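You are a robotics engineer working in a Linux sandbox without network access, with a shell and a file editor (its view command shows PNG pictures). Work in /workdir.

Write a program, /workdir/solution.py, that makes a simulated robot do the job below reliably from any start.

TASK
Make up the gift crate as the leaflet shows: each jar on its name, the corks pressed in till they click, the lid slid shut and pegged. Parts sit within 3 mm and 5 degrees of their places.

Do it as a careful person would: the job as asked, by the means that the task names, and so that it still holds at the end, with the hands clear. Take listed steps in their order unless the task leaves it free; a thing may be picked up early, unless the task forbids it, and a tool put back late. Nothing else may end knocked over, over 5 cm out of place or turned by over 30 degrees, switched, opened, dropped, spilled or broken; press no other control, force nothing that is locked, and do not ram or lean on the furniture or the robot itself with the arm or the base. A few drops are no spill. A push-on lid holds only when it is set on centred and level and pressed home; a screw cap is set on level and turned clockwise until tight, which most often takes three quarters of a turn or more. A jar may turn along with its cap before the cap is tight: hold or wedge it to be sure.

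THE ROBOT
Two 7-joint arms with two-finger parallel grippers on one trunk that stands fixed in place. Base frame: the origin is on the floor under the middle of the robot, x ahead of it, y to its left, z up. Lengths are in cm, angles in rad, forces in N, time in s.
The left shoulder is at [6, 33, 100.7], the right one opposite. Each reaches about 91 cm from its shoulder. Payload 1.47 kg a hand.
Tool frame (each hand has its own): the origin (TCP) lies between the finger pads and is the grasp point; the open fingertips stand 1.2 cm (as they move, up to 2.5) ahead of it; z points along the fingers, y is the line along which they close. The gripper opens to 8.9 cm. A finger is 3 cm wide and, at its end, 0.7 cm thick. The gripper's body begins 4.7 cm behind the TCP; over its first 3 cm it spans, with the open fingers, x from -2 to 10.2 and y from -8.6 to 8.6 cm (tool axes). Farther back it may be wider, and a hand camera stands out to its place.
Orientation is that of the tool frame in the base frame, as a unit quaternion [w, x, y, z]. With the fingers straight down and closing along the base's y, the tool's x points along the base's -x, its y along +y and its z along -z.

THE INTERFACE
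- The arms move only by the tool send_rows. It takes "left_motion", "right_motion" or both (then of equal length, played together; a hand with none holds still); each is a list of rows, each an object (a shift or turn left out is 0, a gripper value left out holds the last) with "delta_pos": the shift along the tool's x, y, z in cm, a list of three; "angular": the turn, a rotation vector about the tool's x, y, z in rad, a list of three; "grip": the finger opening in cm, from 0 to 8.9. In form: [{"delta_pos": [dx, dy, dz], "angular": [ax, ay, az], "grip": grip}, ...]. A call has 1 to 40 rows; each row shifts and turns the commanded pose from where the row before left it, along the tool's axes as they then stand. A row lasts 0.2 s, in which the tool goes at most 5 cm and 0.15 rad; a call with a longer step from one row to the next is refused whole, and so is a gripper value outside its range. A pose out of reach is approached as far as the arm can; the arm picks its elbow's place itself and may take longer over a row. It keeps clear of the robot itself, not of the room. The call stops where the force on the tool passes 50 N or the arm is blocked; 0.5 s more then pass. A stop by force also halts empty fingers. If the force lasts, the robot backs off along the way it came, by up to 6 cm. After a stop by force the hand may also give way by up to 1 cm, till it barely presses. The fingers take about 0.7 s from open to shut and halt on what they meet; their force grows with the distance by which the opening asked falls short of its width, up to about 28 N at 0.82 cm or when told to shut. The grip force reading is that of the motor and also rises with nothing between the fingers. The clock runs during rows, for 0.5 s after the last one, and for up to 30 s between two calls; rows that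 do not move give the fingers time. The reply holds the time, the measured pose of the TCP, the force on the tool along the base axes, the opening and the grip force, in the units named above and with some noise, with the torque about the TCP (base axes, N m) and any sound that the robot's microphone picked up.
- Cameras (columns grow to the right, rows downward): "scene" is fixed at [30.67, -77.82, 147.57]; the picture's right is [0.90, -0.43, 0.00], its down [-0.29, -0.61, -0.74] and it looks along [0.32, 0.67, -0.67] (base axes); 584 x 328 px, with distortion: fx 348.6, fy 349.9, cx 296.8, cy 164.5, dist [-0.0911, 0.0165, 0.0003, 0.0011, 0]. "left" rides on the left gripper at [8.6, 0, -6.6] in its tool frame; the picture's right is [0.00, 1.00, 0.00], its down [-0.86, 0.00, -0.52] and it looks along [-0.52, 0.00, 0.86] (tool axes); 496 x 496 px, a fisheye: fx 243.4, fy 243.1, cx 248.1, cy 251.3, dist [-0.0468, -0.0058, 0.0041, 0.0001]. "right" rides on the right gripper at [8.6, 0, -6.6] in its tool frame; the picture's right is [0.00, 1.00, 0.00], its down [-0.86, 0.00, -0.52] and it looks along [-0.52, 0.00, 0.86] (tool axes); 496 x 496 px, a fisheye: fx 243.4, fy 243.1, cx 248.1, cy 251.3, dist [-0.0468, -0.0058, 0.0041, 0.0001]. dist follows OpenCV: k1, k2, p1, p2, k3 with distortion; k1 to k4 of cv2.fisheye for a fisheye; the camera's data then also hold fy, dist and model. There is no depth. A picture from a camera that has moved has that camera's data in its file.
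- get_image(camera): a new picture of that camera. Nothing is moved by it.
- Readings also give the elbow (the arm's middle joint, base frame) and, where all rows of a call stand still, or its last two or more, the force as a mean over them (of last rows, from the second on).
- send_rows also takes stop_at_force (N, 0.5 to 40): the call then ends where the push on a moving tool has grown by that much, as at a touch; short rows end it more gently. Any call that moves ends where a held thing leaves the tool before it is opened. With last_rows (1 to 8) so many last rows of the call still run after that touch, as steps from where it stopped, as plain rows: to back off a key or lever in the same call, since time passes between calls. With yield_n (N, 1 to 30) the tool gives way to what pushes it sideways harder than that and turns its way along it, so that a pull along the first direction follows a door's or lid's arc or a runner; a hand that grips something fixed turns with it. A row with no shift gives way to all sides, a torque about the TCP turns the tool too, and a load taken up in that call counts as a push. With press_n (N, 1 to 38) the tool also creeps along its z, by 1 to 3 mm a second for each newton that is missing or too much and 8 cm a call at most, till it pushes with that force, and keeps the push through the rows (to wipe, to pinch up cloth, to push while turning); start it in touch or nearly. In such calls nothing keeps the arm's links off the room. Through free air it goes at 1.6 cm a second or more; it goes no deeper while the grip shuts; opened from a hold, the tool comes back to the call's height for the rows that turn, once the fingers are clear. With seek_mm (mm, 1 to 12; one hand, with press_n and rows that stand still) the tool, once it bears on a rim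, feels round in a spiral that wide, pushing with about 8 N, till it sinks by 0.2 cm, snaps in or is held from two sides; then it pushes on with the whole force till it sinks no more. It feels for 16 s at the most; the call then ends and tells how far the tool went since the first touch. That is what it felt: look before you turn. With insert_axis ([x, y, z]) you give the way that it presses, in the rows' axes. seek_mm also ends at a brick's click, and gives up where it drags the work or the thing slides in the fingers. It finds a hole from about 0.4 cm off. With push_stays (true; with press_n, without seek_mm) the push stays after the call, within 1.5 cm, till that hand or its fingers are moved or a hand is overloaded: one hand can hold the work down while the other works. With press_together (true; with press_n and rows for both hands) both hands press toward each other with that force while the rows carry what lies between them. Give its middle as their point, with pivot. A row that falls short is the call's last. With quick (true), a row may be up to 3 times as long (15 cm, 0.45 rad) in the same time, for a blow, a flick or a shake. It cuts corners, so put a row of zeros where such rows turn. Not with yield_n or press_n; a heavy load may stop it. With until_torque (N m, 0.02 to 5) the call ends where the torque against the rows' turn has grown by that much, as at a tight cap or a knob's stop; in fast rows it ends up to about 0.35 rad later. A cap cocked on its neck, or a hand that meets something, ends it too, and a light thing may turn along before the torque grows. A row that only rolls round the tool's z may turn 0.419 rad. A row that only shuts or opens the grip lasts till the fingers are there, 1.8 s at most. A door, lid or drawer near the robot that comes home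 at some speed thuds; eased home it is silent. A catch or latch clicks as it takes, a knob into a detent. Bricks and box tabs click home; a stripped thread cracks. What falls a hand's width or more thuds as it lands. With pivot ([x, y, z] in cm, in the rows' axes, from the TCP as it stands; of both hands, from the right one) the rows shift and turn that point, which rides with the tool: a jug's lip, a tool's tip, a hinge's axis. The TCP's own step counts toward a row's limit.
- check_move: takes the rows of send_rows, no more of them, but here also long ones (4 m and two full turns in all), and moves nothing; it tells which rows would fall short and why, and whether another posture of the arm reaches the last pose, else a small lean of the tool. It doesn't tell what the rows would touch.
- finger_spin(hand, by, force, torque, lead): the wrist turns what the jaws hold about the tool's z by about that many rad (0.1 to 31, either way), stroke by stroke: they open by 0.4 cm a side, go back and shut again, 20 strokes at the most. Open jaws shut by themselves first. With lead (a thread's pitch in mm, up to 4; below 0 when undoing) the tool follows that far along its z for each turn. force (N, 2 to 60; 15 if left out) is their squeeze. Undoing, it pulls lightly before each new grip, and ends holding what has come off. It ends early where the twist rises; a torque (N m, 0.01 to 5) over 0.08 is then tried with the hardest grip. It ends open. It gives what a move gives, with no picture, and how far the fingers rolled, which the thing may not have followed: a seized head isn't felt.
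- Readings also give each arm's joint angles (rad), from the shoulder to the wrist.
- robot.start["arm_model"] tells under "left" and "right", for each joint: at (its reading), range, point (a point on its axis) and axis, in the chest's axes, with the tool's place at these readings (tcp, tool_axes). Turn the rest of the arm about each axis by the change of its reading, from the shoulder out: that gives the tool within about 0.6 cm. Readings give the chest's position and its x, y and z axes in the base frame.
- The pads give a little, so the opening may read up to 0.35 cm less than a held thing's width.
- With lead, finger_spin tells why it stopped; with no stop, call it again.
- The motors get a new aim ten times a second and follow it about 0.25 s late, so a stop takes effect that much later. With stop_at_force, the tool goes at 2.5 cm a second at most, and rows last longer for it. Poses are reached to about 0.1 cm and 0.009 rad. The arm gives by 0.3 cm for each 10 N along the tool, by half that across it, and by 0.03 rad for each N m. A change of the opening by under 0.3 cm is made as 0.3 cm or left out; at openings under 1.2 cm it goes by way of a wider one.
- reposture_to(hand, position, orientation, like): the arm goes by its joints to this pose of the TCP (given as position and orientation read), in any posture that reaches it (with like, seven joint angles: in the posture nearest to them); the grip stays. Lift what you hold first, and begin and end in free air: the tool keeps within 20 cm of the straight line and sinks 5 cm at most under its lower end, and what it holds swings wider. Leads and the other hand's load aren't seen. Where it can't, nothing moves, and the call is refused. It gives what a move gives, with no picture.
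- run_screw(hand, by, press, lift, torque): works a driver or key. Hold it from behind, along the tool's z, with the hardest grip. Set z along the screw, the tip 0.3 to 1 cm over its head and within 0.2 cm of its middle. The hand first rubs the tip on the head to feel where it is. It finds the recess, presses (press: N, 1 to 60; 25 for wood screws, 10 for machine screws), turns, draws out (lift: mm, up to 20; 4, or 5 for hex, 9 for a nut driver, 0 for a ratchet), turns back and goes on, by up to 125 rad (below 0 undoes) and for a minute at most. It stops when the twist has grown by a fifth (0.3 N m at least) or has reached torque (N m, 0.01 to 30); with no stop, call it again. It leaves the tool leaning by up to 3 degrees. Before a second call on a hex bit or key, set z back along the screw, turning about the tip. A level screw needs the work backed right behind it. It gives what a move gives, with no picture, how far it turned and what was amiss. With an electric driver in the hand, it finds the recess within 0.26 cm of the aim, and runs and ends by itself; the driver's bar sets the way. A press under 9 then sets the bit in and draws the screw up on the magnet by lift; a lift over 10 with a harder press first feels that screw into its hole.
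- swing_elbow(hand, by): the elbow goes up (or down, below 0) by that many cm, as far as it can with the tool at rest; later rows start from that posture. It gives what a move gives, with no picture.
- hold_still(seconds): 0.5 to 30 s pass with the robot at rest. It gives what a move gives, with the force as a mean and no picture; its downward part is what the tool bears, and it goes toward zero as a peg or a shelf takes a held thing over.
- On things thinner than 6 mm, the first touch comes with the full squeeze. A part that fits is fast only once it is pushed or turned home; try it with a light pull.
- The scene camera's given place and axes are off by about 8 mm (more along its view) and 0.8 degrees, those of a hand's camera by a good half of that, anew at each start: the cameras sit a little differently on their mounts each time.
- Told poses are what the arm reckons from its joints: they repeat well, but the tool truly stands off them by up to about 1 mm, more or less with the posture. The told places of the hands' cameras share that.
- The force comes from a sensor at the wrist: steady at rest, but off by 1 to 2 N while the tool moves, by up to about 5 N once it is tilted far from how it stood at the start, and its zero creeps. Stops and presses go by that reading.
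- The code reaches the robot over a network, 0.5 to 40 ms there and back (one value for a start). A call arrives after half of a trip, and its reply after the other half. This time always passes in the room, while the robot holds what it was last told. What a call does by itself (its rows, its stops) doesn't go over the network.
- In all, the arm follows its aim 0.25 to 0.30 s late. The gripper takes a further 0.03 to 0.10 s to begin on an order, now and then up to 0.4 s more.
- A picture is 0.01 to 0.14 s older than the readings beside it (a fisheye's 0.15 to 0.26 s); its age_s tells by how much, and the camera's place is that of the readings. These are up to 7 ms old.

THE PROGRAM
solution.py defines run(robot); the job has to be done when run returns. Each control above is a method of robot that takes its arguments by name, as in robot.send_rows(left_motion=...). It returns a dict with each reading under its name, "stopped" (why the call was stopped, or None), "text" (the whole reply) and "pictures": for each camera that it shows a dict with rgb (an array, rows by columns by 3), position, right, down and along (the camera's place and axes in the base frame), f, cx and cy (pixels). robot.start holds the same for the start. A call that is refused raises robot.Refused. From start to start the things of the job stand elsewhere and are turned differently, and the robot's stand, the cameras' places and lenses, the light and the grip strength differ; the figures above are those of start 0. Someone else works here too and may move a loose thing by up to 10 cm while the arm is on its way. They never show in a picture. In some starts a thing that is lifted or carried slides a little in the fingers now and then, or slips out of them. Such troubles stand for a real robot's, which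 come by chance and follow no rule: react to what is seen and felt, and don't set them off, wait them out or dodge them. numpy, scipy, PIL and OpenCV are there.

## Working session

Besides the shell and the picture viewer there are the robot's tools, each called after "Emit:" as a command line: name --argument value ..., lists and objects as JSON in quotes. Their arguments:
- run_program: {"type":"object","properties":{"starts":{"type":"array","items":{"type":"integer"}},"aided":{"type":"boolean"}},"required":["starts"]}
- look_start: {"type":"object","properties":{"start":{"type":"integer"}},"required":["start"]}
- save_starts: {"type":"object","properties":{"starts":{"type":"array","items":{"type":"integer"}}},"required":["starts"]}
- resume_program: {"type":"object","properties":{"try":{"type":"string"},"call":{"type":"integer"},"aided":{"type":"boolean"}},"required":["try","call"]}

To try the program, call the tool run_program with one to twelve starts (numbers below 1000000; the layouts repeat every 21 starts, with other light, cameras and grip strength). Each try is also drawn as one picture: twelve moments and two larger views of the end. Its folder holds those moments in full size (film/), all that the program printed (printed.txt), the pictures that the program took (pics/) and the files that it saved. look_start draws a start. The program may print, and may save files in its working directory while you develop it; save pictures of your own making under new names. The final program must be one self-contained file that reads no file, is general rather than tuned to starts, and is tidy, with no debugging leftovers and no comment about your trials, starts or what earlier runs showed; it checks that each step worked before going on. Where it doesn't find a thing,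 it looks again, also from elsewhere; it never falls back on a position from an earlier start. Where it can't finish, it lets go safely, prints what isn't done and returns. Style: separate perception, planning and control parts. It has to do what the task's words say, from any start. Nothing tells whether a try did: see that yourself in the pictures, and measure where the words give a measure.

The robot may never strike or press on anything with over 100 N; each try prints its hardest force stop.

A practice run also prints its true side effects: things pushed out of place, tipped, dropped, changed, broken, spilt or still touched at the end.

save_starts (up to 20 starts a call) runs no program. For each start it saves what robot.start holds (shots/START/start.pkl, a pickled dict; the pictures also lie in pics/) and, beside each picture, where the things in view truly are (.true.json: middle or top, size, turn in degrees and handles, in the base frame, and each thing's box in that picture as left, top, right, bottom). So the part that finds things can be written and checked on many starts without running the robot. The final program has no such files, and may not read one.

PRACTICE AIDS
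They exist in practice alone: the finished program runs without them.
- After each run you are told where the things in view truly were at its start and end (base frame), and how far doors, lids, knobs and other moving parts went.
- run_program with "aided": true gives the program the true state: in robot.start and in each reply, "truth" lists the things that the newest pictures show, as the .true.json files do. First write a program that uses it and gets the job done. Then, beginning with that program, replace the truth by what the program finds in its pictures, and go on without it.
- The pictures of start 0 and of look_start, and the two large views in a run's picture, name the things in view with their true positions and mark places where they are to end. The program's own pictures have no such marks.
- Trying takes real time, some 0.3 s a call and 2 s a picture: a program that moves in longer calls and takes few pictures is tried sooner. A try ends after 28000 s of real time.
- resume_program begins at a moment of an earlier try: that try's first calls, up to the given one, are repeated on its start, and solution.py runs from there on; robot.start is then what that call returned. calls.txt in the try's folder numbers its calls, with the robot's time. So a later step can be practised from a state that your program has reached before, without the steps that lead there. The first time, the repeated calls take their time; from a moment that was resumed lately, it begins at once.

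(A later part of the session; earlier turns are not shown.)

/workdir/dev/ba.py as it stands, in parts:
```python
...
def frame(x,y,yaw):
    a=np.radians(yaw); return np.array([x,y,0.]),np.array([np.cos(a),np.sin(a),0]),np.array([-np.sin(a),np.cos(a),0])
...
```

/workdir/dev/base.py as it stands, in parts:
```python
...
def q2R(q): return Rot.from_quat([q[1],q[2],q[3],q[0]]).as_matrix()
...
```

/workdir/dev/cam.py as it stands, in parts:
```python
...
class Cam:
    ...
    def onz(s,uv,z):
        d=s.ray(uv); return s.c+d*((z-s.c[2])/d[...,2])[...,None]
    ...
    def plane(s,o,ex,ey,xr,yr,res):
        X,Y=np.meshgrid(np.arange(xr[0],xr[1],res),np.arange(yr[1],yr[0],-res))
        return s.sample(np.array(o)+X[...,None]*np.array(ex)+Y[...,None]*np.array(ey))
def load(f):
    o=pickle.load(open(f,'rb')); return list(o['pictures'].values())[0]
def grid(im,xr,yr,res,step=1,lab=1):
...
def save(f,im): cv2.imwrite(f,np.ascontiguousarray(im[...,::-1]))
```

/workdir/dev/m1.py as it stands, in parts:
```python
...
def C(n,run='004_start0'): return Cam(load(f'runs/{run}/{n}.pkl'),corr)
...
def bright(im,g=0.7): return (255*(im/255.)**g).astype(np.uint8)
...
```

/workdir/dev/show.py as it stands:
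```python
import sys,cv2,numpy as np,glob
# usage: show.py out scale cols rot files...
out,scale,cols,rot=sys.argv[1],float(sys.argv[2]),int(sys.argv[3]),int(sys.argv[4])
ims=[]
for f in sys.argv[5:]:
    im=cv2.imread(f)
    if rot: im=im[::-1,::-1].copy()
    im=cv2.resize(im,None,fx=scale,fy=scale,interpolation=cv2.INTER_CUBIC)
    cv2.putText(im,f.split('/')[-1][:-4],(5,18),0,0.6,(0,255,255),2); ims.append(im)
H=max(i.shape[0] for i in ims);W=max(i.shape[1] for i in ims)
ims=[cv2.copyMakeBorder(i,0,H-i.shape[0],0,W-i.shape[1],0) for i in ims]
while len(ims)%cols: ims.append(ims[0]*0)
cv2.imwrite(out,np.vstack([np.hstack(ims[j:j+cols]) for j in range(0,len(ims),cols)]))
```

Emit:
run_program --starts '[0]'

```text
start 0: the program ran to its end; ended at 96 s after 82 calls; force stops 0; side effects: none; picture: runs/005_start0/film.png
truly, at the start (base frame, cm): gift crate middle [72.2, -6.0, 77.7], turned -101.0 degrees; long divider middle [53.6, -8.5, 76.2], turned -85.0 degrees; short divider middle [58.5, -25.5, 76.2], turned -6.0 degrees; short divider middle [58.1, -29.8, 76.2], turned -6.0 degrees; short divider middle [57.7, -34.2, 76.2], turned -6.0 degrees; pesto jar middle [78.1, 38.9, 76.6], turned -59.0 degrees; olive jar middle [84.9, 29.3, 76.6], turned -82.0 degrees; pepper jar middle [78.2, 22.2, 76.6], turned -71.0 degrees; honey jar middle [78.7, 13.4, 76.6], turned -77.0 degrees; salt jar middle [71.1, 37.9, 76.1], turned -102.0 degrees; chilli jar middle [68.9, 28.4, 76.1], turned -93.0 degrees; juniper jar middle [69.3, 21.7, 76.1], turned -102.0 degrees; saffron jar middle [66.6, 13.8, 76.1], turned -99.0 degrees; sliding lid middle [76.0, -37.8, 75.0], turned -83.0 degrees; lid peg middle [54.4, -46.2, 76.6], turned -98.0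 degrees; lid peg middle [58.3, -46.7, 76.6], turned -98.0 degrees
truly, at the end (base frame, cm): gift crate middle [78.4, -7.2, 77.7], turned -102.0 degrees; long divider middle [53.6, -8.5, 76.2], turned -85.0 degrees; short divider middle [58.5, -25.5, 76.2], turned -6.0 degrees; short divider middle [58.1, -29.8, 76.2], turned -6.0 degrees; short divider middle [57.7, -34.2, 76.2], turned -6.0 degrees; pesto jar middle [78.1, 38.9, 76.6], turned -59.0 degrees; olive jar middle [84.9, 29.3, 76.6], turned -82.0 degrees; pepper jar middle [78.2, 22.2, 76.6], turned -71.0 degrees; honey jar middle [78.7, 13.4, 76.6], turned -77.0 degrees; salt jar middle [71.1, 37.9, 76.1], turned -102.0 degrees; chilli jar middle [68.9, 28.4, 76.1], turned -93.0 degrees; juniper jar middle [69.3, 21.7, 76.1], turned -102.0 degrees; saffron jar middle [66.6, 13.8, 76.1], turned -99.0 degrees; sliding lid middle [76.0, -37.8, 75.0], turned -83.0 degrees; lid peg middle [54.4, -46.2, 76.6], turned -98.0 degrees; lid peg middle [58.3, -46.7, 76.6], turned -98.0 degrees
F [-0.2, 0.1, -0.2] g 8.88 None t 49.1
lo1 need 38.9 [2.597, -0.483, -2.03, 2.189, -0.942, 0.698, -1.934] [0.04639563 0.         0.13412072]
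right go [55.75 -8.5  85.5 ] -> [55.83 -8.51 85.62] ang err 0.0045 F [0.2, -0.3, 0.3] g 8.88 None t 51.9
lo2 need 56.9 [2.887, -0.944, -2.112, 1.375, -0.56, 1.515, -2.361] [ 0.05319003 -0.01        0.10258006]
right go [52  5 90] -> [52.11  4.91 90.07] ang err 0.0032 F [0.1, -0.2, -0.5] g 8.88 None t 54.2
right go [57.19 13.02 79.85] -> [56.78 12.31 80.76] ang err 0.0325 F [-0.1, -0.2, 0.3] g 8.88 None t 55.8
ck1 need 55.3 [3.06, -1.513, -1.562, 1.447, -1.705, 1.415, -2.08] [-0.39197052 -0.70384105  0.91211017]
right go [56.72 13.08 79.37] -> [56.7  13.01 79.37] ang err 0.0023 F [-0.1, 0.4, 0.1] g 8.88 None t 57.9
ck2 need 50.6 [2.995, -1.478, -1.677, 1.658, -1.986, 1.264, -1.885] [0.00800037 0.03919874 0.02725606]
right go [55 10 90] -> [55.02  9.96 90.  ] ang err 0.0049 F [0.2, 0.4, -0.1] g 8.88 None t 60.1
skip j1 [66.04598864 13.48014139 81.35511991] 57.13396283428062
skip j2 [67.49737702 14.55510995 82.08927981] 57.52544674691154
right go [55  0 95] -> [54.92 -0.   94.99] ang err 0.0028 F [-0.2, 0.1, -0.1] g 8.88 None t 61.2
right go [50 -5 95] -> [50.01 -4.95 95.09] ang err 0.0045 F [-0.1, 0.1, 0.5] g 8.88 None t 62.6
right go [ 55 -10  95] -> [55.01 -9.99 95.09] ang err 0.0053 F [-0.1, 0.0, -0.1] g 8.88 None t 65.5
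right go [55  0 95] -> [5.501e+01 6.000e-02 9.508e+01] ang err 0.0037 F [0.3, -0.1, 0.1] g 8.88 None t 67.7
right go [63.48 11.62 83.48] -> [63.59 11.63 83.51] ang err 0.0026 F [0.0, 0.1, -0.1] g 8.88 None t 70.0
j3 need 53.9 [2.974, -1.363, -1.752, 1.471, -1.709, 1.019, 0.784] [0.11594737 0.00180984 0.02924746]
right go [73.82  9.98 84.2 ] -> [73.92  9.95 84.23] ang err 0.0043 F [-0.1, -0.1, 0.3] g 8.88 None t 73.0
j4 need 57.6 [2.995, -1.478, -1.791, 1.23, -1.892, 0.723, 0.703] [0.06169868 0.00820222 0.00969545]
right go [ 45 -20 100] -> [ 45.04 -19.92 100.05] ang err 0.0072 F [0.2, -0.2, 0.0] g 8.88 None t 76.6
right go [ 45 -12 100] -> [ 45.09 -11.91 100.09] ang err 0.0045 F [-0.3, 0.4, 0.0] g 8.88 None t 79.6
right go [ 45 -12 105] -> [ 45.05 -11.91 105.12] ang err 0.0063 F [0.1, -0.5, 0.1] g 8.88 None t 82.6
right go [ 45  -4 102] -> [ 44.98  -3.92 102.07] ang err 0.0083 F [0.2, -0.2, 0.3] g 8.88 None t 84.5
left go [45 14 98] -> [45.06 13.98 98.01] ang err 0.0040 F [0.2, 0.3, 0.0] g 8.88 None t 87.5
left go [45 16 98] -> [45.05 16.04 98.06] ang err 0.0000 F [0.2, -0.1, -0.1] g 0.4 None t 94.8
```

```bash
cd /workdir; rm -f v/a.png; grep skip runs/005_start0/printed.txt; cat > dev/topng.py <<'EOF'
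import pickle,cv2,glob,os,sys
for f in glob.glob(sys.argv[1]+'/*.pkl'):
    o=pickle.load(open(f,'rb')); cv2.imwrite(f[:-4]+'.png',list(o['pictures'].values())[0]['rgb'][...,::-1])
EOF
P=runs/005_start0; python3 dev/topng.py $P; ls $P/*.png | xargs -n1 basename | tr '\n' ' '; python3 dev/show.py v/a.png 1 4 0 $P/{peg1,peg3,lid1,lid2,lid3,lid7,sh1,sh2,lo1,ck2,j3,j4,f8.9,f4.2,f0.3,fs4.2}.png
```

```text
skip lid3 [ 75.33870992 -25.          80.63597975] 62.37121900582807
skip lid7 [ 76.64450967 -50.69882854  80.45746208] 63.4380659569125
skip j1 [66.04598864 13.48014139 81.35511991] 57.13396283428062
skip j2 [67.49737702 14.55510995 82.08927981] 57.52544674691154
ck1.png ck2.png f0.3.png f4.2.png f8.9.png film.png fs4.2.png j3.png j4.png lid1.png lid2.png lid4.png lid5.png lid6.png lo0.png lo1.png lo2.png peg1.png peg2.png peg3.png sh1.png sh2.png sh3.png [ WARN:0@0.037] global loadsave.cpp:275 findDecoder imread_('runs/005_start0/lid3.png'): can't open/read file: check file path/integrity
Traceback (most recent call last):
  File "/workdir/dev/show.py", line 8, in <module>
    im=cv2.resize(im,None,fx=scale,fy=scale,interpolation=cv2.INTER_CUBIC)
cv2.error: OpenCV(4.12.0) /io/opencv/modules/imgproc/src/resize.cpp:4208: error: (-215:Assertion failed) !ssize.empty() in function 'resize'
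```

View /workdir/v/a.png

```text
The path /workdir/v/a.png does not exist. Please provide a valid path.
```

```bash
cd /workdir; P=runs/005_start0; python3 dev/show.py v/a.png 1 4 0 $P/{peg1,peg3,lid1,lid2,lid4,lid6,sh1,sh2,lo1,ck2,j3,j4,f8.9,f4.2,f0.3,fs4.2}.png
```

```text
(no output)
```

View /workdir/v/a.png

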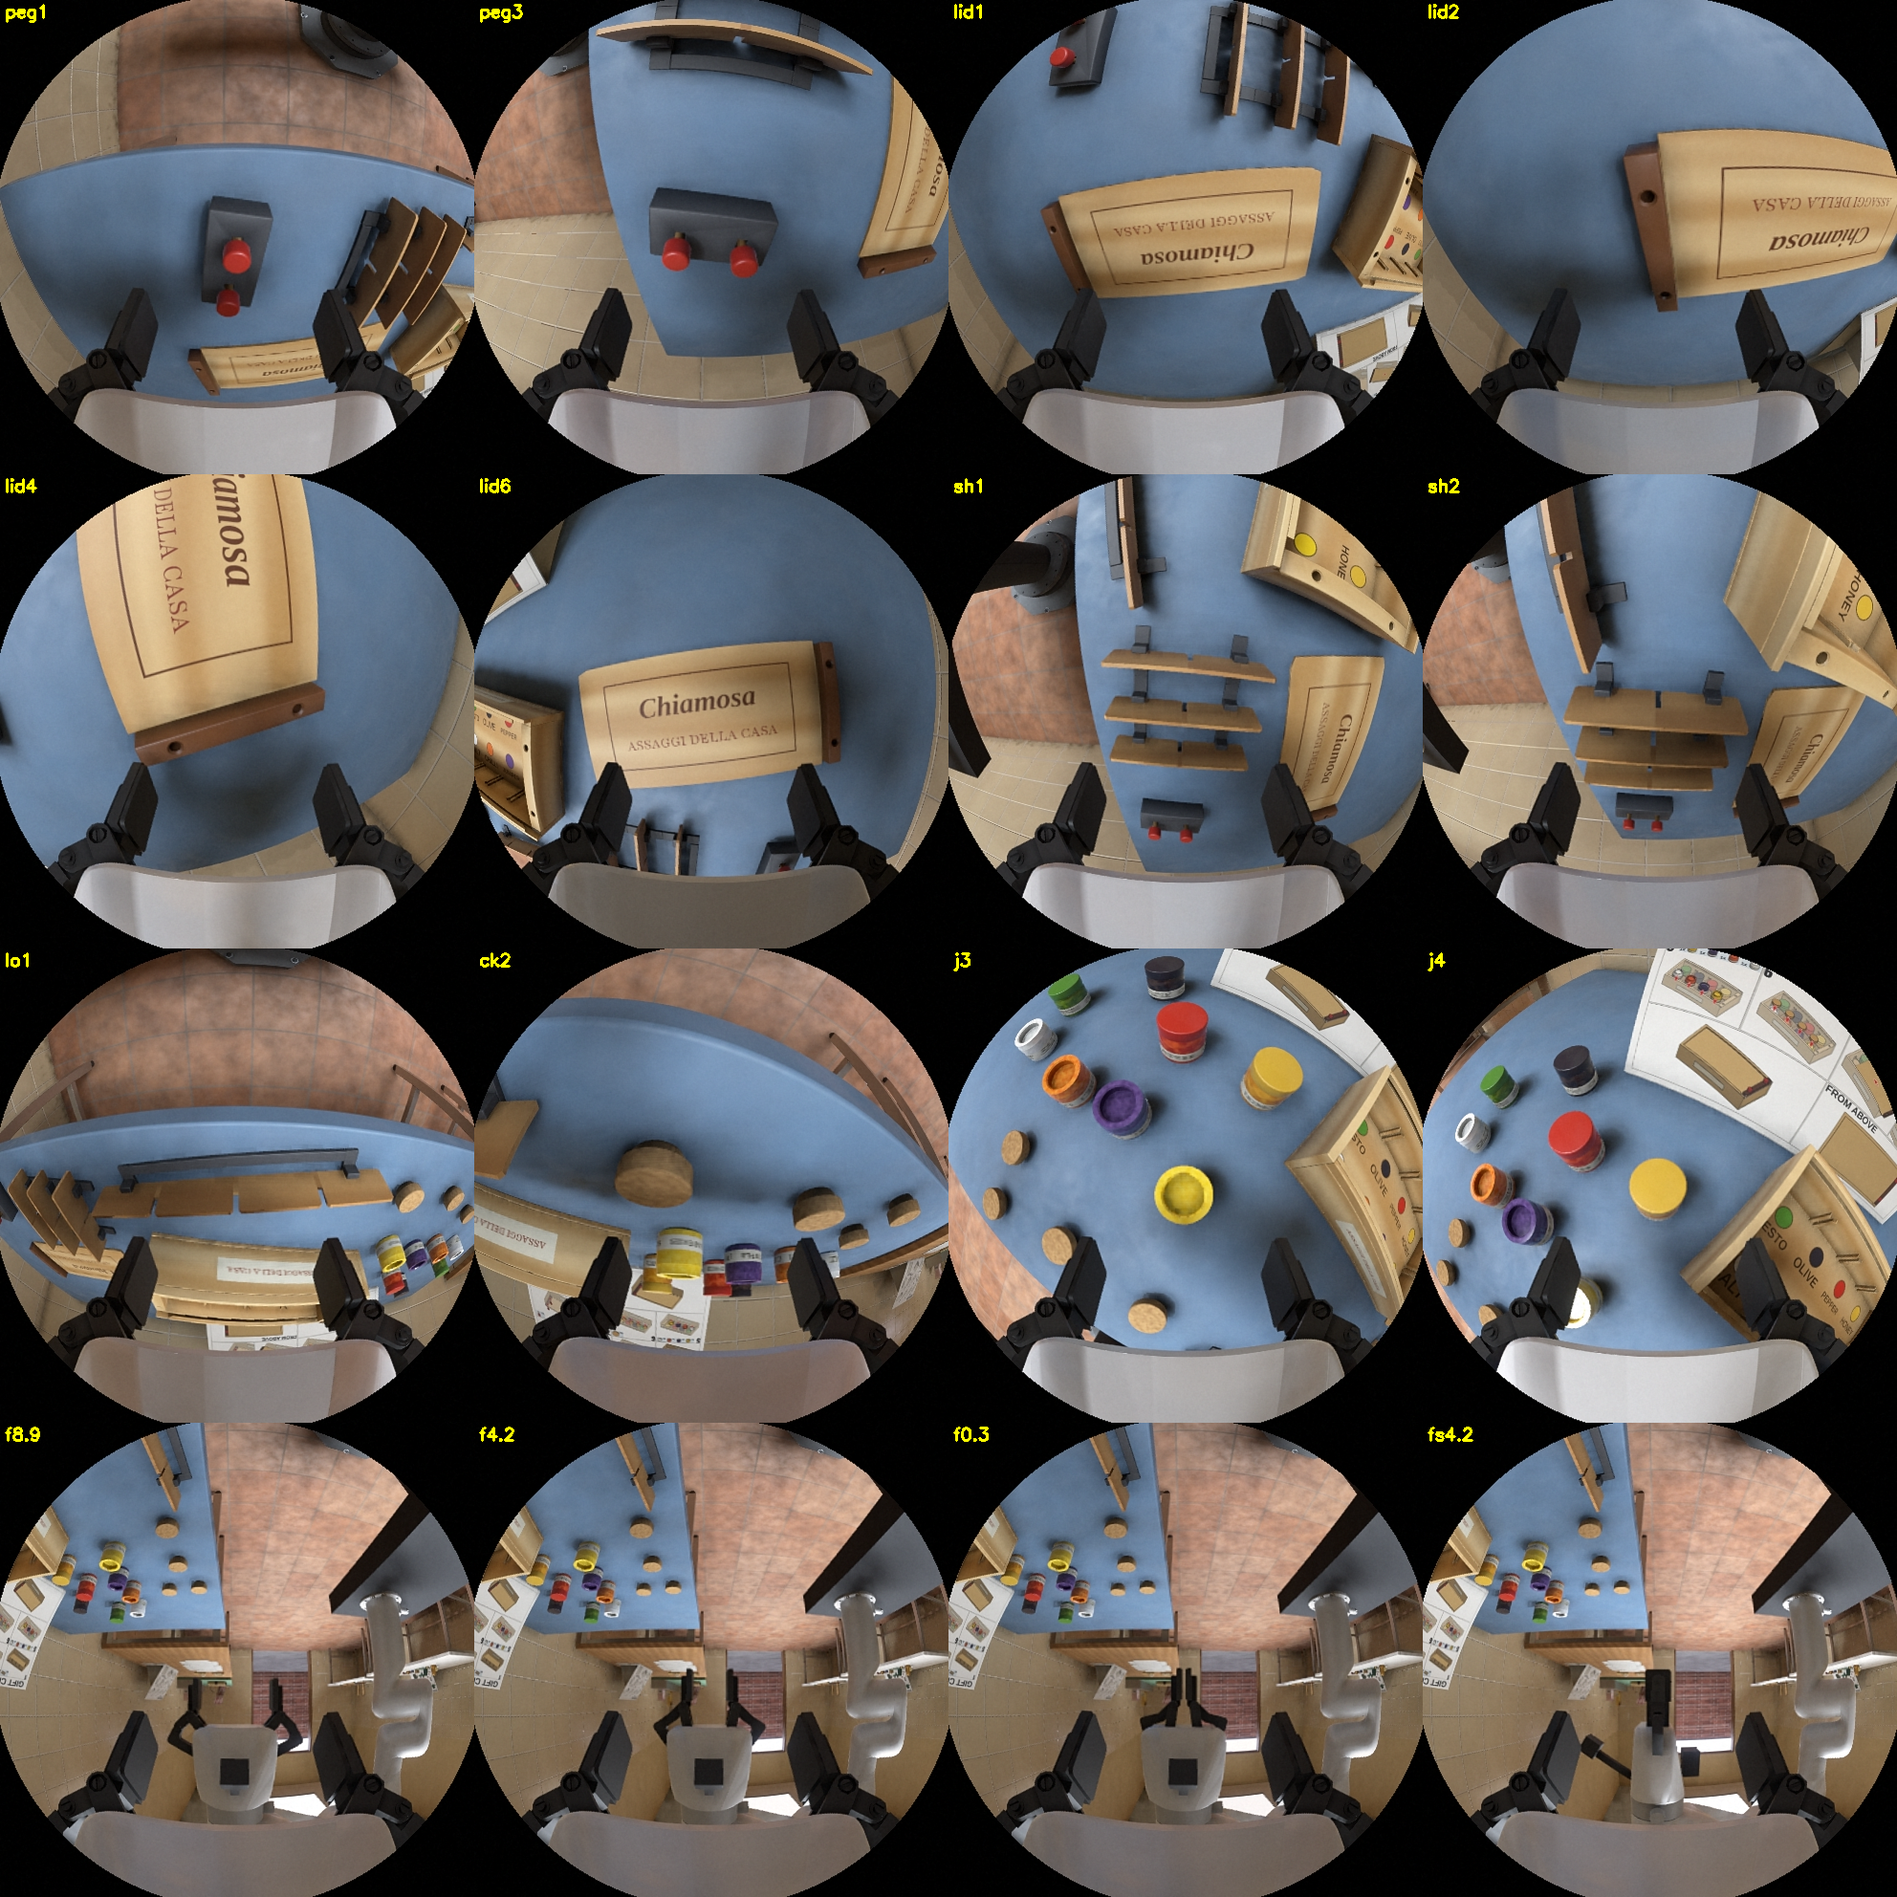

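```bash
cd /workdir; rm -f v/a.png v/b.png; cat > dev/t.py <<'EOF'
from m1 import *
from base import q2R
def C5(n): return C(n,'005_start0')
def fr(yaw): a=np.radians(yaw); return np.array([np.cos(a),np.sin(a),0]),np.array([-np.sin(a),np.cos(a),0])
def pl(c,o,ex,ey,xr,yr,res=0.02,g=0.7): return bright(grid(c.plane(o,ex,ey,xr,yr,res),xr,yr,res),g)
def hs(L):
    H=max(i.shape[0] for i in L); return np.hstack([np.pad(i,((0,H-i.shape[0]),(0,0),(0,0))) for i in L])
def vs(L):
    W=max(i.shape[1] for i in L); return np.vstack([np.pad(i,((0,0),(0,W-i.shape[1]),(0,0))) for i in L])
if __name__=='__main__':
    r1=[]
    for n,f,ax in [('f4.2','fl4.2',1),('f0.3','fl0.3',1),('fs4.2','fsl4.2',0)]:
        d=pickle.load(open(f'runs/005_start0/{f}.dat','rb')); R=q2R(d['left_orientation']); p=np.array(d['left_position'])
        off=R[:,0]*1.0 if ax==1 else R[:,1]*2.1
        r1.append(pl(C5(n),p+off,R[:,ax],-R[:,2],(-8,8) if ax else (-8,12),(-3.5,12),0.033,0.5))
    c=C5('ck2'); P=c.onz([196,232],76); print('cork',P)
    d=P-c.c; d[2]=0; d/=np.linalg.norm(d); e=np.cross(d,EZ)
    r2=[pl(c,[P[0],P[1],74],e,EZ,(-3,3),(-1,4),0.015)]
    c=C5('f4.2');d=P-c.c; d[2]=0; d/=np.linalg.norm(d); e=np.cross(d,EZ)
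    r2.append(pl(c,[P[0],P[1],74],e,EZ,(-3,3),(-1,4),0.015))
    c=C5('ck2'); P=np.array([66.6,13.8,74]);d=P-c.c; d[2]=0; d/=np.linalg.norm(d); e=np.cross(d,EZ)
    r2.append(pl(c,P,e,EZ,(-3,3),(-1.5,6),0.015))
    r2.append(pl(C5('j3'),P+[0,0,4.2],*fr(0),(-3,3),(-3,3),0.015))
    r3=[pl(C5('j4'),[78.7,13.4,79.3],*fr(0),(-3,3),(-3,3),0.015)]
    c=C5('j3'); P=np.array([78.2,22.2,74]);d=P-c.c; d[2]=0; d/=np.linalg.norm(d); e=np.cross(d,EZ)
    r3.append(pl(c,P,e,EZ,(-3,3),(-3,8),0.025))
    c=C5('peg3'); ex,ey=fr(-8)
    r3.append(pl(c,[56.35,-46.45,74],ex,EZ,(-5,5),(-2,6),0.018))
    r3.append(pl(C5('peg1'),[54.4,-46.2,78.9],ex,ey,(-2,5),(-2,2),0.018))
    save('v/a.png',vs([hs(r1),hs(r2),hs(r3)]))
    ex,ey=fr(-83)
    a=pl(C5('lid1'),[76,-37.8,74.4],ex,ey,(-15,15),(-8,8),0.025)
    b=hs([pl(C5(n),[76,-37.8,76.0],ex,ey,(10,15),(-8,8),0.025) for n in ['lid2','lid4']])
    e1,e2=fr(-85); c=pl(C5('lo1'),[53.6,-8.5,74]-e2*.15,e1,EZ,(-14,14),(-1,5),0.018)
    e1,e2=fr(-6); d=pl(C5('sh2'),[58.5,-25.5,74]+e2*.15,e1,EZ,(-8,8),(-1,5),0.018)
    e=pl(C5('lid4'),[76,-37.8,74]+ex*12.0,ey,EZ,(-8,8),(-2,4),0.025)
    save('v/b.png',vs([hs([a,b]),c,hs([d,e])]))
EOF
python3 dev/t.py; cp dev/t.py dev/m2.py
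```

```text
cork [53.46271034 10.06936877 76.        ]
```

View /workdir/v/a.png

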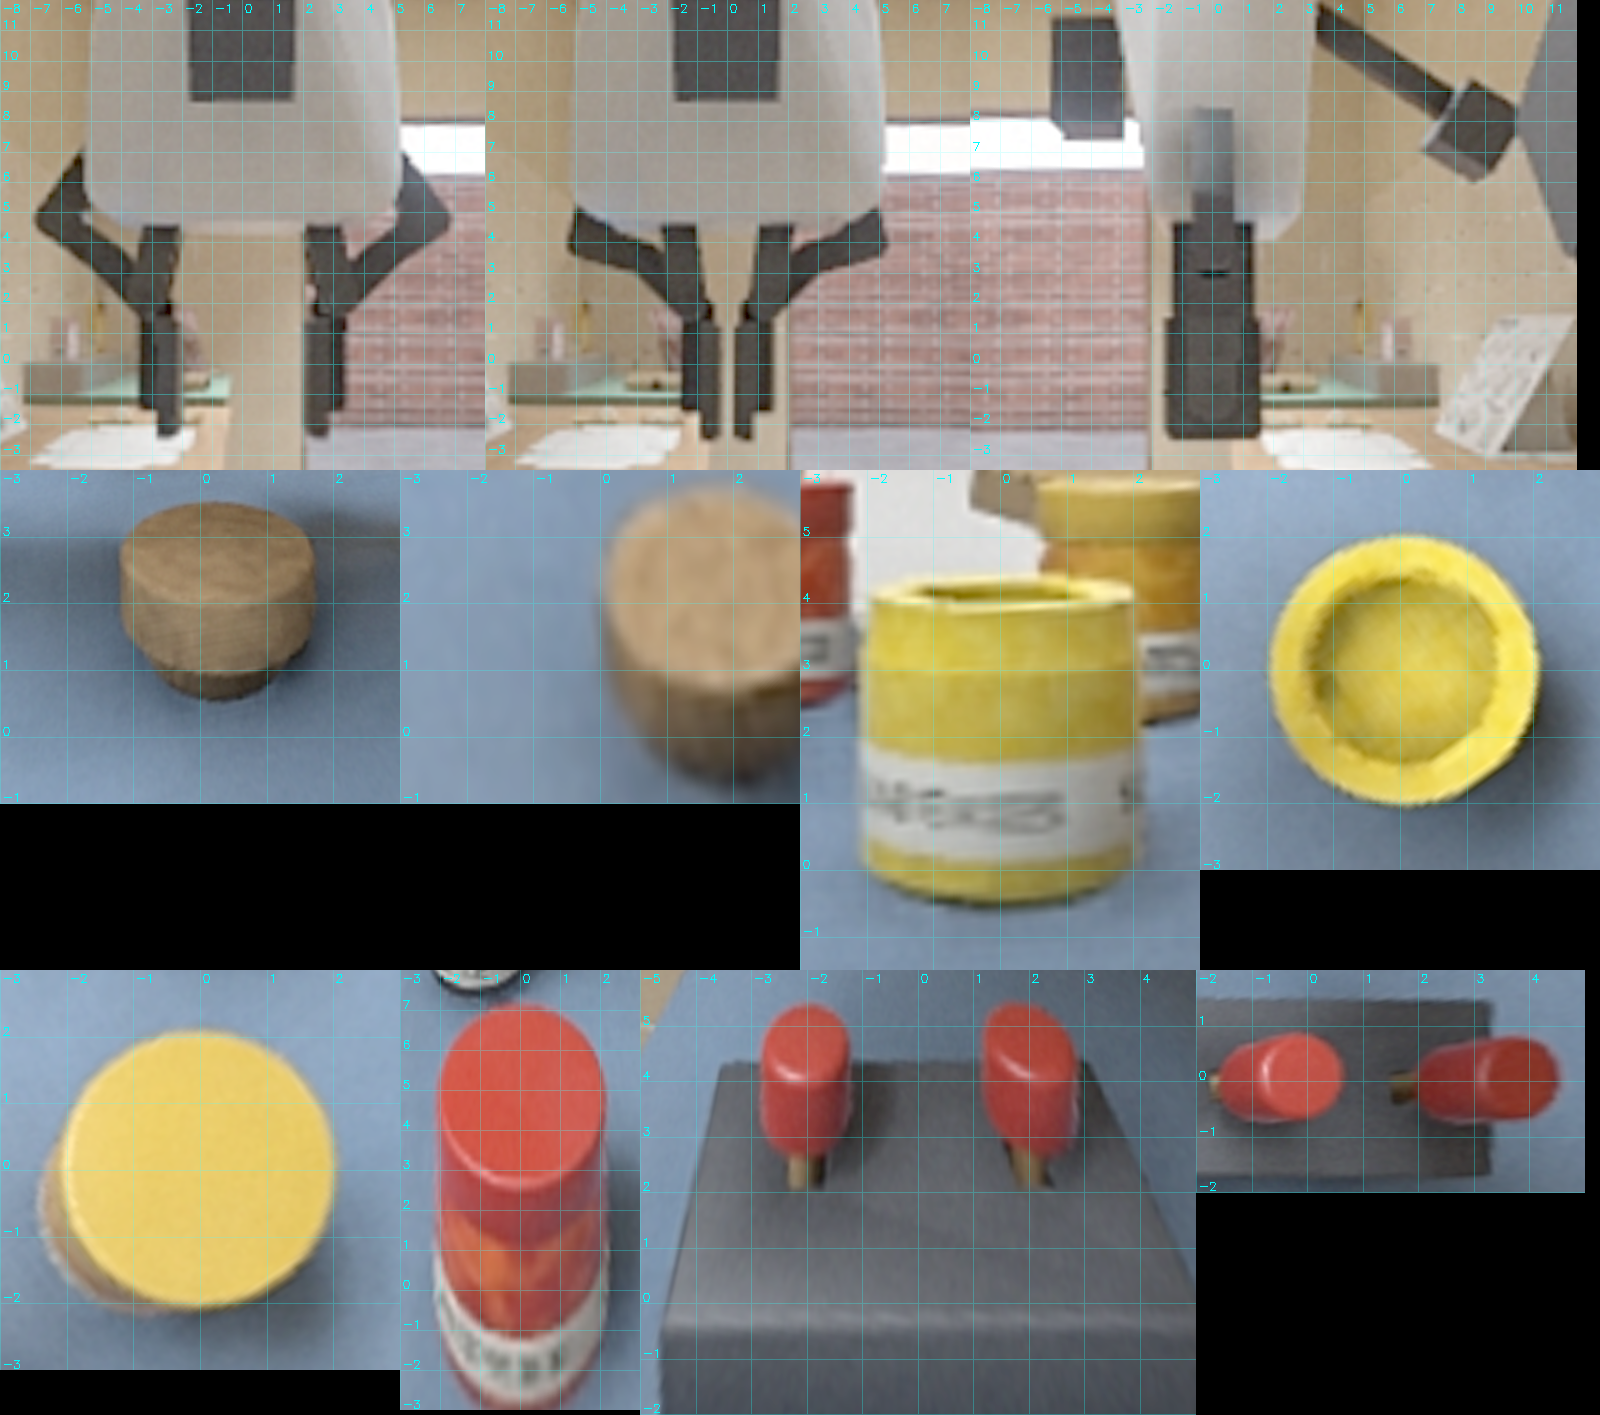

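View /workdir/v/b.png

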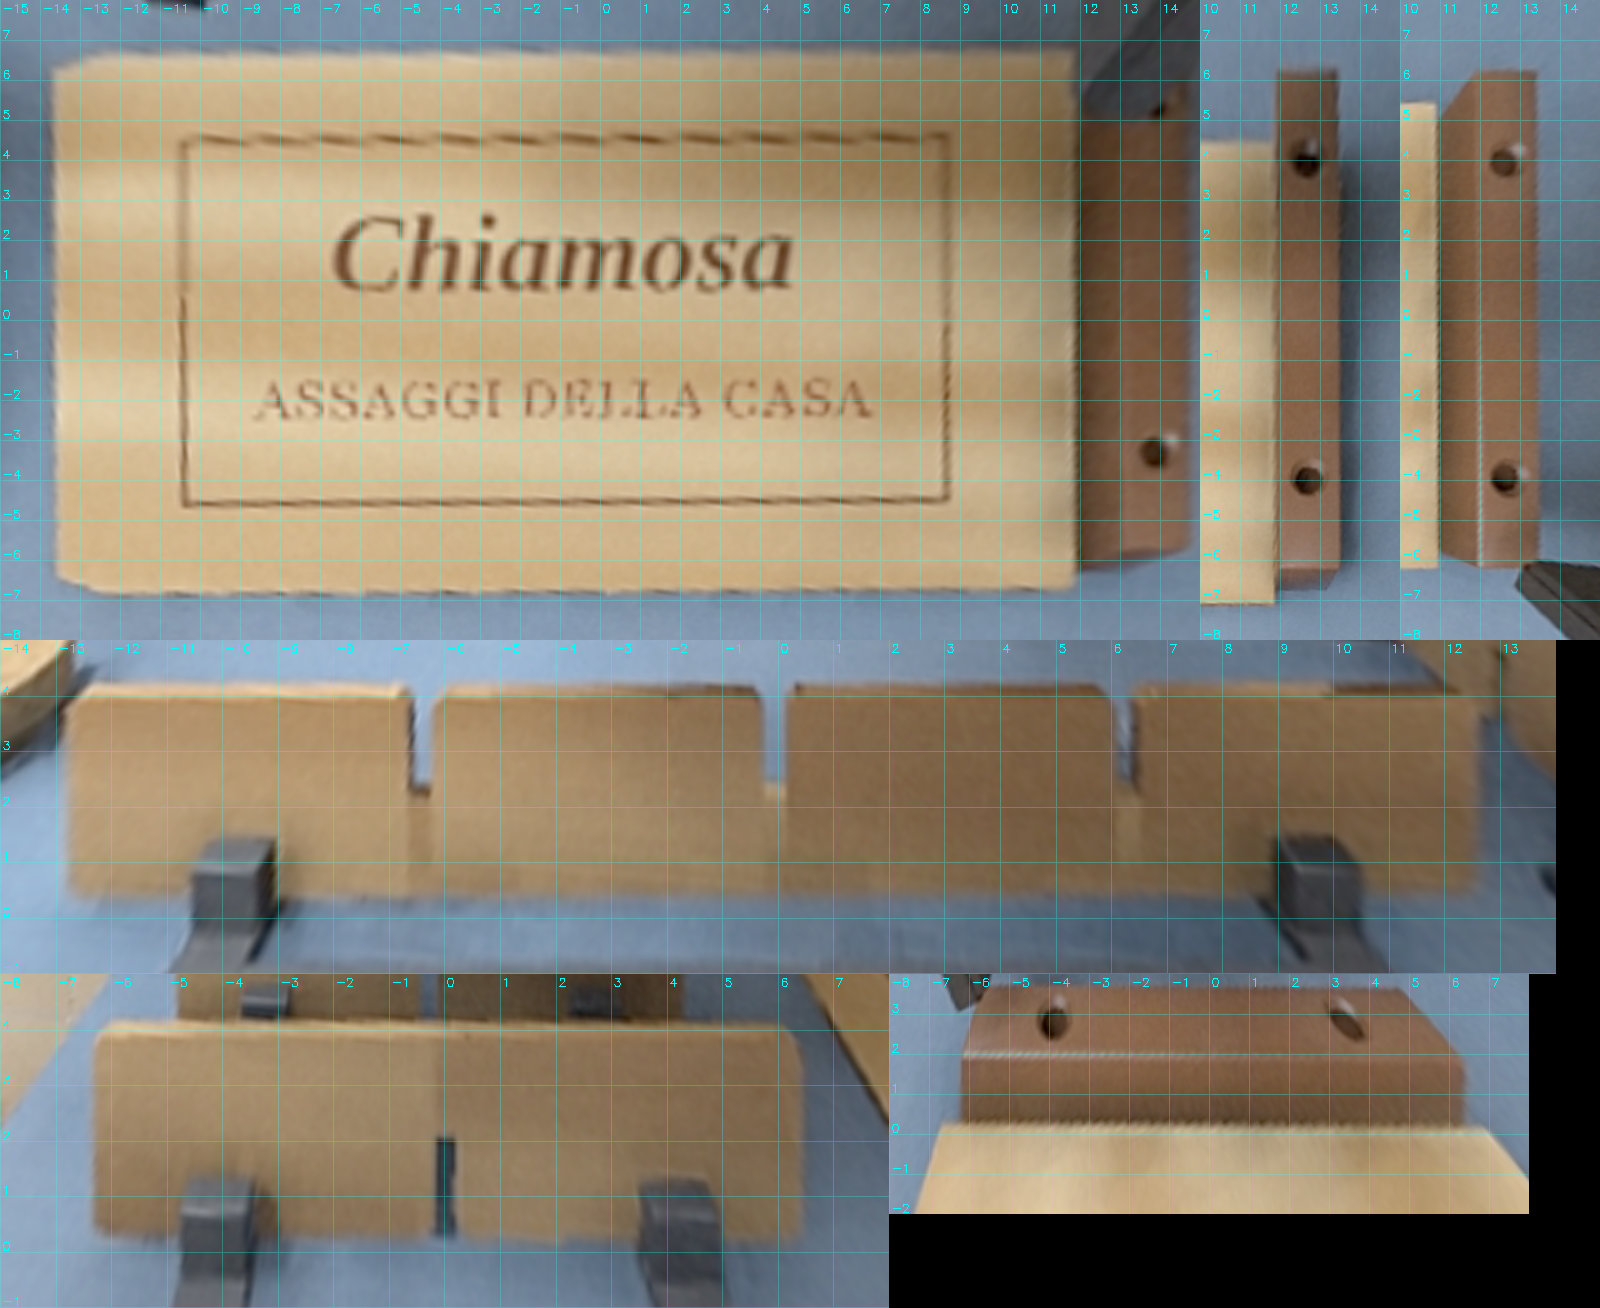

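```bash
cd /workdir
mkdir -p src; cat > src/10_geometry.py <<'EOF'
# ======================================================================================
# Geometry: frames and solids
# ======================================================================================

UP = np.array([0.0, 0.0, 1.0])


def unit(v):
    return v / (np.linalg.norm(v, axis=-1, keepdims=True) + 1e-12)


def wrap(angle, period=2 * np.pi):
    return (angle + period / 2) % period - period / 2


def turn(vector):
    """Rotation matrix of a rotation vector."""
    return Rotation.from_rotvec(vector).as_matrix()


def turn_z(angle):
    c, s = np.cos(angle), np.sin(angle)
    return np.array([[c, -s, 0.0], [s, c, 0.0], [0.0, 0.0, 1.0]])


def turn_vector(matrix):
    return Rotation.from_matrix(matrix).as_rotvec()


def heading(v):
    return float(np.arctan2(v[1], v[0]))


class Frame:
    """A rigid pose: origin p and axes R. Calling it maps local points outward."""

    def __init__(self, p=(0.0, 0.0, 0.0), R=None):
        self.p = np.array(p, float)
        self.R = np.eye(3) if R is None else np.array(R, float)

    @staticmethod
    def upright(x, y, z, yaw=0.0):
        return Frame((x, y, z), turn_z(yaw))

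    def __call__(self, points):
        return np.asarray(points, float) @ self.R.T + self.p

    def __matmul__(self, other):
        return Frame(self(other.p), self.R @ other.R)

    def local(self, points):
        return (np.asarray(points, float) - self.p) @ self.R

    def inverse(self):
        return Frame(-self.p @ self.R, self.R.T)

    def shifted(self, vector):
        return Frame(self.p + vector, self.R)

    def raised(self, height):
        return self.shifted(UP * height)

    def nudged(self, step):
        """The frame after a shift step[:3] and a turn step[3:6] in its own axes."""
        return self @ Frame(step[:3], turn(step[3:6]))

    @property
    def yaw(self):
        return heading(self.R[:, 0])

    @property
    def tilt(self):
        return float(np.arccos(np.clip(self.R[2, 2], -1.0, 1.0)))


class Solid:
    """A box, or a cylinder along z (round=True), given by its middle and half sizes."""

    def __init__(self, frame, half, round=False):
        self.frame, self.half, self.round = frame, np.array(half, float), round

    @staticmethod
    def box(xs, ys, zs):
        low, high = np.sort([xs, ys, zs]).T
        return Solid(Frame((low + high) / 2), (high - low) / 2)

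    @staticmethod
    def cylinder(radius, zs):
        return Solid(Frame((0, 0, np.mean(zs))), (radius, radius, (zs[1] - zs[0]) / 2), True)

    def placed(self, frame):
        return Solid(frame @ self.frame, self.half, self.round)

    def distance(self, points):
        """Signed distance of points from the surface."""
        q = np.abs(self.frame.local(points))
        if self.round:
            d = np.stack([np.hypot(q[..., 0], q[..., 1]), q[..., 2]], -1) - self.half[1:]
        else:
            d = q - self.half
        return np.linalg.norm(np.maximum(d, 0), axis=-1) + np.minimum(d.max(-1), 0)

    def hides(self, eye, points, grow=0.0):
        """Which points lie behind this solid, seen from the eye."""
        o = self.frame.local(eye)
        d = self.frame.local(points) - o
        d = np.where(np.abs(d) < 1e-9, 1e-9, d)
        half = self.half + grow
        a, b = (-half - o) / d, (half - o) / d
        enter, leave = np.minimum(a, b).max(-1), np.maximum(a, b).min(-1)
        if self.round:
            dd, od = (d[..., :2] ** 2).sum(-1), d[..., :2] @ o[:2]
            root = np.sqrt(np.maximum(od ** 2 - dd * (o[:2] @ o[:2] - half[0] ** 2), 0))
            enter, leave = np.maximum(enter, (-od - root) / dd), np.minimum(leave, (root - od) / dd)
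        return (enter < leave) & (leave > 0) & (enter < 1)

    def corners(self):
        if self.round:
            return self.frame(np.vstack([ring(self.half[0], z, 16) for z in (-self.half[2], self.half[2])]))
        return self.frame(np.array(list(product((-1, 1), repeat=3))) * self.half)


def ring(radius, z, count=48):
    a = np.linspace(0, 2 * np.pi, count, endpoint=False)
    return np.stack([radius * np.cos(a), radius * np.sin(a), np.full(count, float(z))], 1)


def line(a, b, spacing):
    a, b = np.array(a, float), np.array(b, float)
    return np.linspace(a, b, max(2, int(np.ceil(np.linalg.norm(b - a) / spacing)) + 1))


# ======================================================================================
# The robot's build
# ======================================================================================

SIDES = ("left", "right")
SHOULDER = {"left": np.array([6.0, 33.0, 100.7]), "right": np.array([6.0, -33.0, 100.7])}
WRIST_BEHIND, WRIST_ASIDE = 24.7, 7.6    # the wrist's centre, from the TCP and the tool's axis
MAX_STRETCH = 63.6                       # shoulder to wrist centre, short of a straight elbow
WIDE_OPEN = 8.9
LENS = np.array([8.6, 0.0, -6.6])        # hand camera in the tool frame
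LENS_AXIS = unit(np.array([-0.52, 0.0, 0.86]))
FINGERS_DOWN = np.diag([1.0, -1.0, -1.0])


def tool_axes(yaw, lean=0.0, roll=0.0):
    """Fingers down with the camera towards yaw; lean swings the fingertips that way too."""
    return turn_z(yaw) @ turn([roll, -lean, 0.0]) @ FINGERS_DOWN


def tool_angles(R):
    """The yaw, lean and roll that tool_axes turns into R."""
    m = R @ FINGERS_DOWN
    yaw = np.arctan2(m[1, 0] - m[0, 1], m[0, 0] + m[1, 1])
    swing = turn_vector(turn_z(-yaw) @ m)
    return np.array([yaw, -swing[1], swing[0]])


def bearing(side, point):
    """Direction from a shoulder to a point."""
    return heading(np.asarray(point)[:2] - SHOULDER[side][:2])


def stretch(side, p, R):
    """How far the wrist's centre has to be from the shoulder; takes stacks of poses too."""
    axis = R[..., 2]
    wrist = p - WRIST_BEHIND * axis - SHOULDER[side]
    along = (wrist * axis).sum(-1)
    aside = np.linalg.norm(wrist - along[..., None] * axis, axis=-1)
    return np.hypot(along, aside - WRIST_ASIDE)


def tip_ahead(opening):
    """How far the fingertips stand ahead of the TCP; their links swing them forward."""
    return np.sqrt(5.5 ** 2 - (opening / 2 - 0.9) ** 2) - 3.0


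def gripper_solids(opening):
    """The gripper in its tool frame."""
    tip, inner = tip_ahead(opening), opening / 2
    solids = [Solid.box((-2.3, 3.0), (-5.3, 5.3), (-22.0, -4.4))]
    for s in (-1, 1):
        solids += [Solid.box((-1.5, 1.5), (s * inner, s * (inner + 0.68)), (tip - 0.9, tip)),
                   Solid.box((-1.5, 1.5), (s * inner, s * (inner + 1.22)), (tip - 7.0, tip - 0.9)),
                   Solid(Frame((0, s * (inner + 2.5), tip - 6.0), turn([s * 0.86, 0, 0])), (1.3, 0.8, 2.6))]
    return solids
EOF
cat > src/00_head.py <<'EOF'
"""Makes up the gift crate: dividers, jars, corks, lid and pegs, in the leaflet's order.

The file has these parts: geometry and the robot's build, the kit's shapes, perception,
planning, control, and the job itself. Lengths are in cm, angles in rad, forces in N.
"""
from itertools import product

import cv2
import numpy as np
from scipy import ndimage
from scipy.optimize import least_squares
from scipy.spatial import ConvexHull
from scipy.spatial.transform import Rotation
EOF
cat > src/50_control.py <<'EOF'
# ======================================================================================
# Control
# ======================================================================================

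class Hand:
    """Moves one arm and keeps its latest readings."""

    def __init__(self, robot, side):
        self.robot, self.side = robot, side
        self.reply = robot.start
        self.mount_error = np.zeros(6)

    def reading(self, name):
        return self.reply[f"{self.side}_{name}"]

    @property
    def pose(self):
        w, x, y, z = self.reading("orientation")
        return Frame(self.reading("position"), Rotation.from_quat([x, y, z, w]).as_matrix())

    @property
    def opening(self):
        return float(self.reading("grip_width"))

    @property
    def force(self):
        return np.array(self.reading("wrist_force"), float)

    @property
    def stopped(self):
        return self.reply.get("stopped")

    def send(self, rows, **options):
        for first in range(0, len(rows), 40):
            self.reply = self.robot.send_rows(**{f"{self.side}_motion": rows[first:first + 40]}, **options)
            if self.stopped:
                break
        return not self.stopped

    def rows_through(self, poses, pace):
        """Rows from the present pose through the given ones, easing in and out of each leg."""
        rows, here = [], self.pose
        for goal in poses:
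            a, b = self.coordinates(here), self.coordinates(goal)
            length = max(np.linalg.norm(b[:3] - a[:3]) / pace, np.linalg.norm(b[3:] - a[3:]) / 0.135)
            count = int(np.ceil(length)) + (2 if length > 1 else 0) or 1
            weights = np.minimum(1.0, np.minimum(np.arange(count) + 1, count - np.arange(count)) / 2.5)
            for share in np.cumsum(weights) / weights.sum():
                c = a + (b - a) * share
                there = Frame(c[:3], tool_axes(*c[3:]))
                step = here.inverse() @ there
                rows.append({"delta_pos": step.p.tolist(), "angular": turn_vector(step.R).tolist()})
                here = there
        return rows

    def coordinates(self, pose):
        """Position, yaw, lean and roll, with the yaw on the branch that the wrist can follow."""
        angles = tool_angles(pose.R)
        ahead = bearing(self.side, pose.p)
        angles[0] = ahead + wrap(angles[0] - ahead)
        return np.r_[pose.p, angles]

    def move(self, *poses, pace=4.0, grip=None, rest=1):
        rows = self.rows_through(poses, pace) + [{} for _ in range(rest)]
        if grip is not None:
            rows[0]["grip"] = float(grip)
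        return self.send(rows)

    def reposture(self, pose):
        """Go to a pose with the elbow up and the shoulder well inside its range."""
        sign = 1 if self.side == "right" else -1
        ahead = bearing(self.side, pose.p)
        like = [sign * ahead, 0.4, 0.0, 1.8, 0.0, 0.9, sign * wrap(ahead - tool_angles(pose.R)[0])]
        x, y, z, w = Rotation.from_matrix(pose.R).as_quat()
        self.reply = self.robot.reposture_to(hand=self.side, position=pose.p.tolist(),
                                             orientation=[w, x, y, z], like=like)

    def picture(self):
        return self.robot.get_image(camera=self.side)["pictures"][self.side]
EOF
cat > dev/collect.py <<'EOF'
import pickle,time
def cam_pose(target,dist,yaw,lean,roll=0,off=0.0):
    R=tool_axes(np.radians(yaw),np.radians(lean),np.radians(roll))
    return Frame(np.array(target)-R@LENS_AXIS*dist-R@LENS,R)
def run(robot):
    H={s:Hand(robot,s) for s in SIDES}; data=[]
    def shot(h,tag,pose):
        st=stretch(h.side,pose.p,pose.R)
        if st>64: print('skip',tag,st); return
        h.move(pose,rest=2); o=robot.get_image(camera=h.side)
        r={k:v for k,v in h.reply.items() if k.startswith(h.side)}
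        data.append(dict(tag=tag,side=h.side,pic=o['pictures'][h.side],read=r,truth=o.get('truth')))
        print(h.side,tag,'st %.1f'%st,np.round(h.pose.p-pose.p,2),h.reading('joint angles'),h.stopped, np.round(h.pose.local(o['pictures'][h.side]['position']),2))
    L,R=H['left'],H['right']
    park={'left':Frame([58,42,96],tool_axes(0,0.1)),'right':Frame([58,-42,96],tool_axes(0,0.1))}
    for s in SIDES:
        H[s].reposture(park[s]); print(H[s].reply['time_s'],H[s].reading('joint angles'),H[s].pose.p)
    shot(R,'ov1',cam_pose([66,-36,74],30,0,20))
    shot(R,'ov2',cam_pose([58,-30,74],22,0,15))
    shot(R,'ov3',cam_pose([58,-6,74],25,10,15))
    c=[71,-5,75]
    for k,(d,y,l,r) in enumerate([(30,10,28,0),(24,10,42,0),(24,90,15,-15),(24,-70,20,20),(23,0,15,0)]): shot(R,'c%d'%k,cam_pose(c,d,y,l,r))
    R.move(park['right'])
    shot(L,'ov1',cam_pose([70,28,74],30,0,25))
    shot(L,'ov2',cam_pose([57,24,74],24,0,15))
    shot(L,'ov3',cam_pose([78,26,74],24,0,33))
    for k,(d,y,l,r) in enumerate([(30,-15,30,0),(24,-15,42,0),(24,-90,20,15),(24,60,15,-25),(23,-10,20,0)]): shot(L,'c%d'%k,cam_pose(c,d,y,l,r))
    L.move(park['left'])
    pickle.dump(data,open('data.pkl','wb'))
EOF
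cat src/00_head.py src/10_geometry.py src/50_control.py dev/collect.py > solution.py
```

```text
(no output)
```

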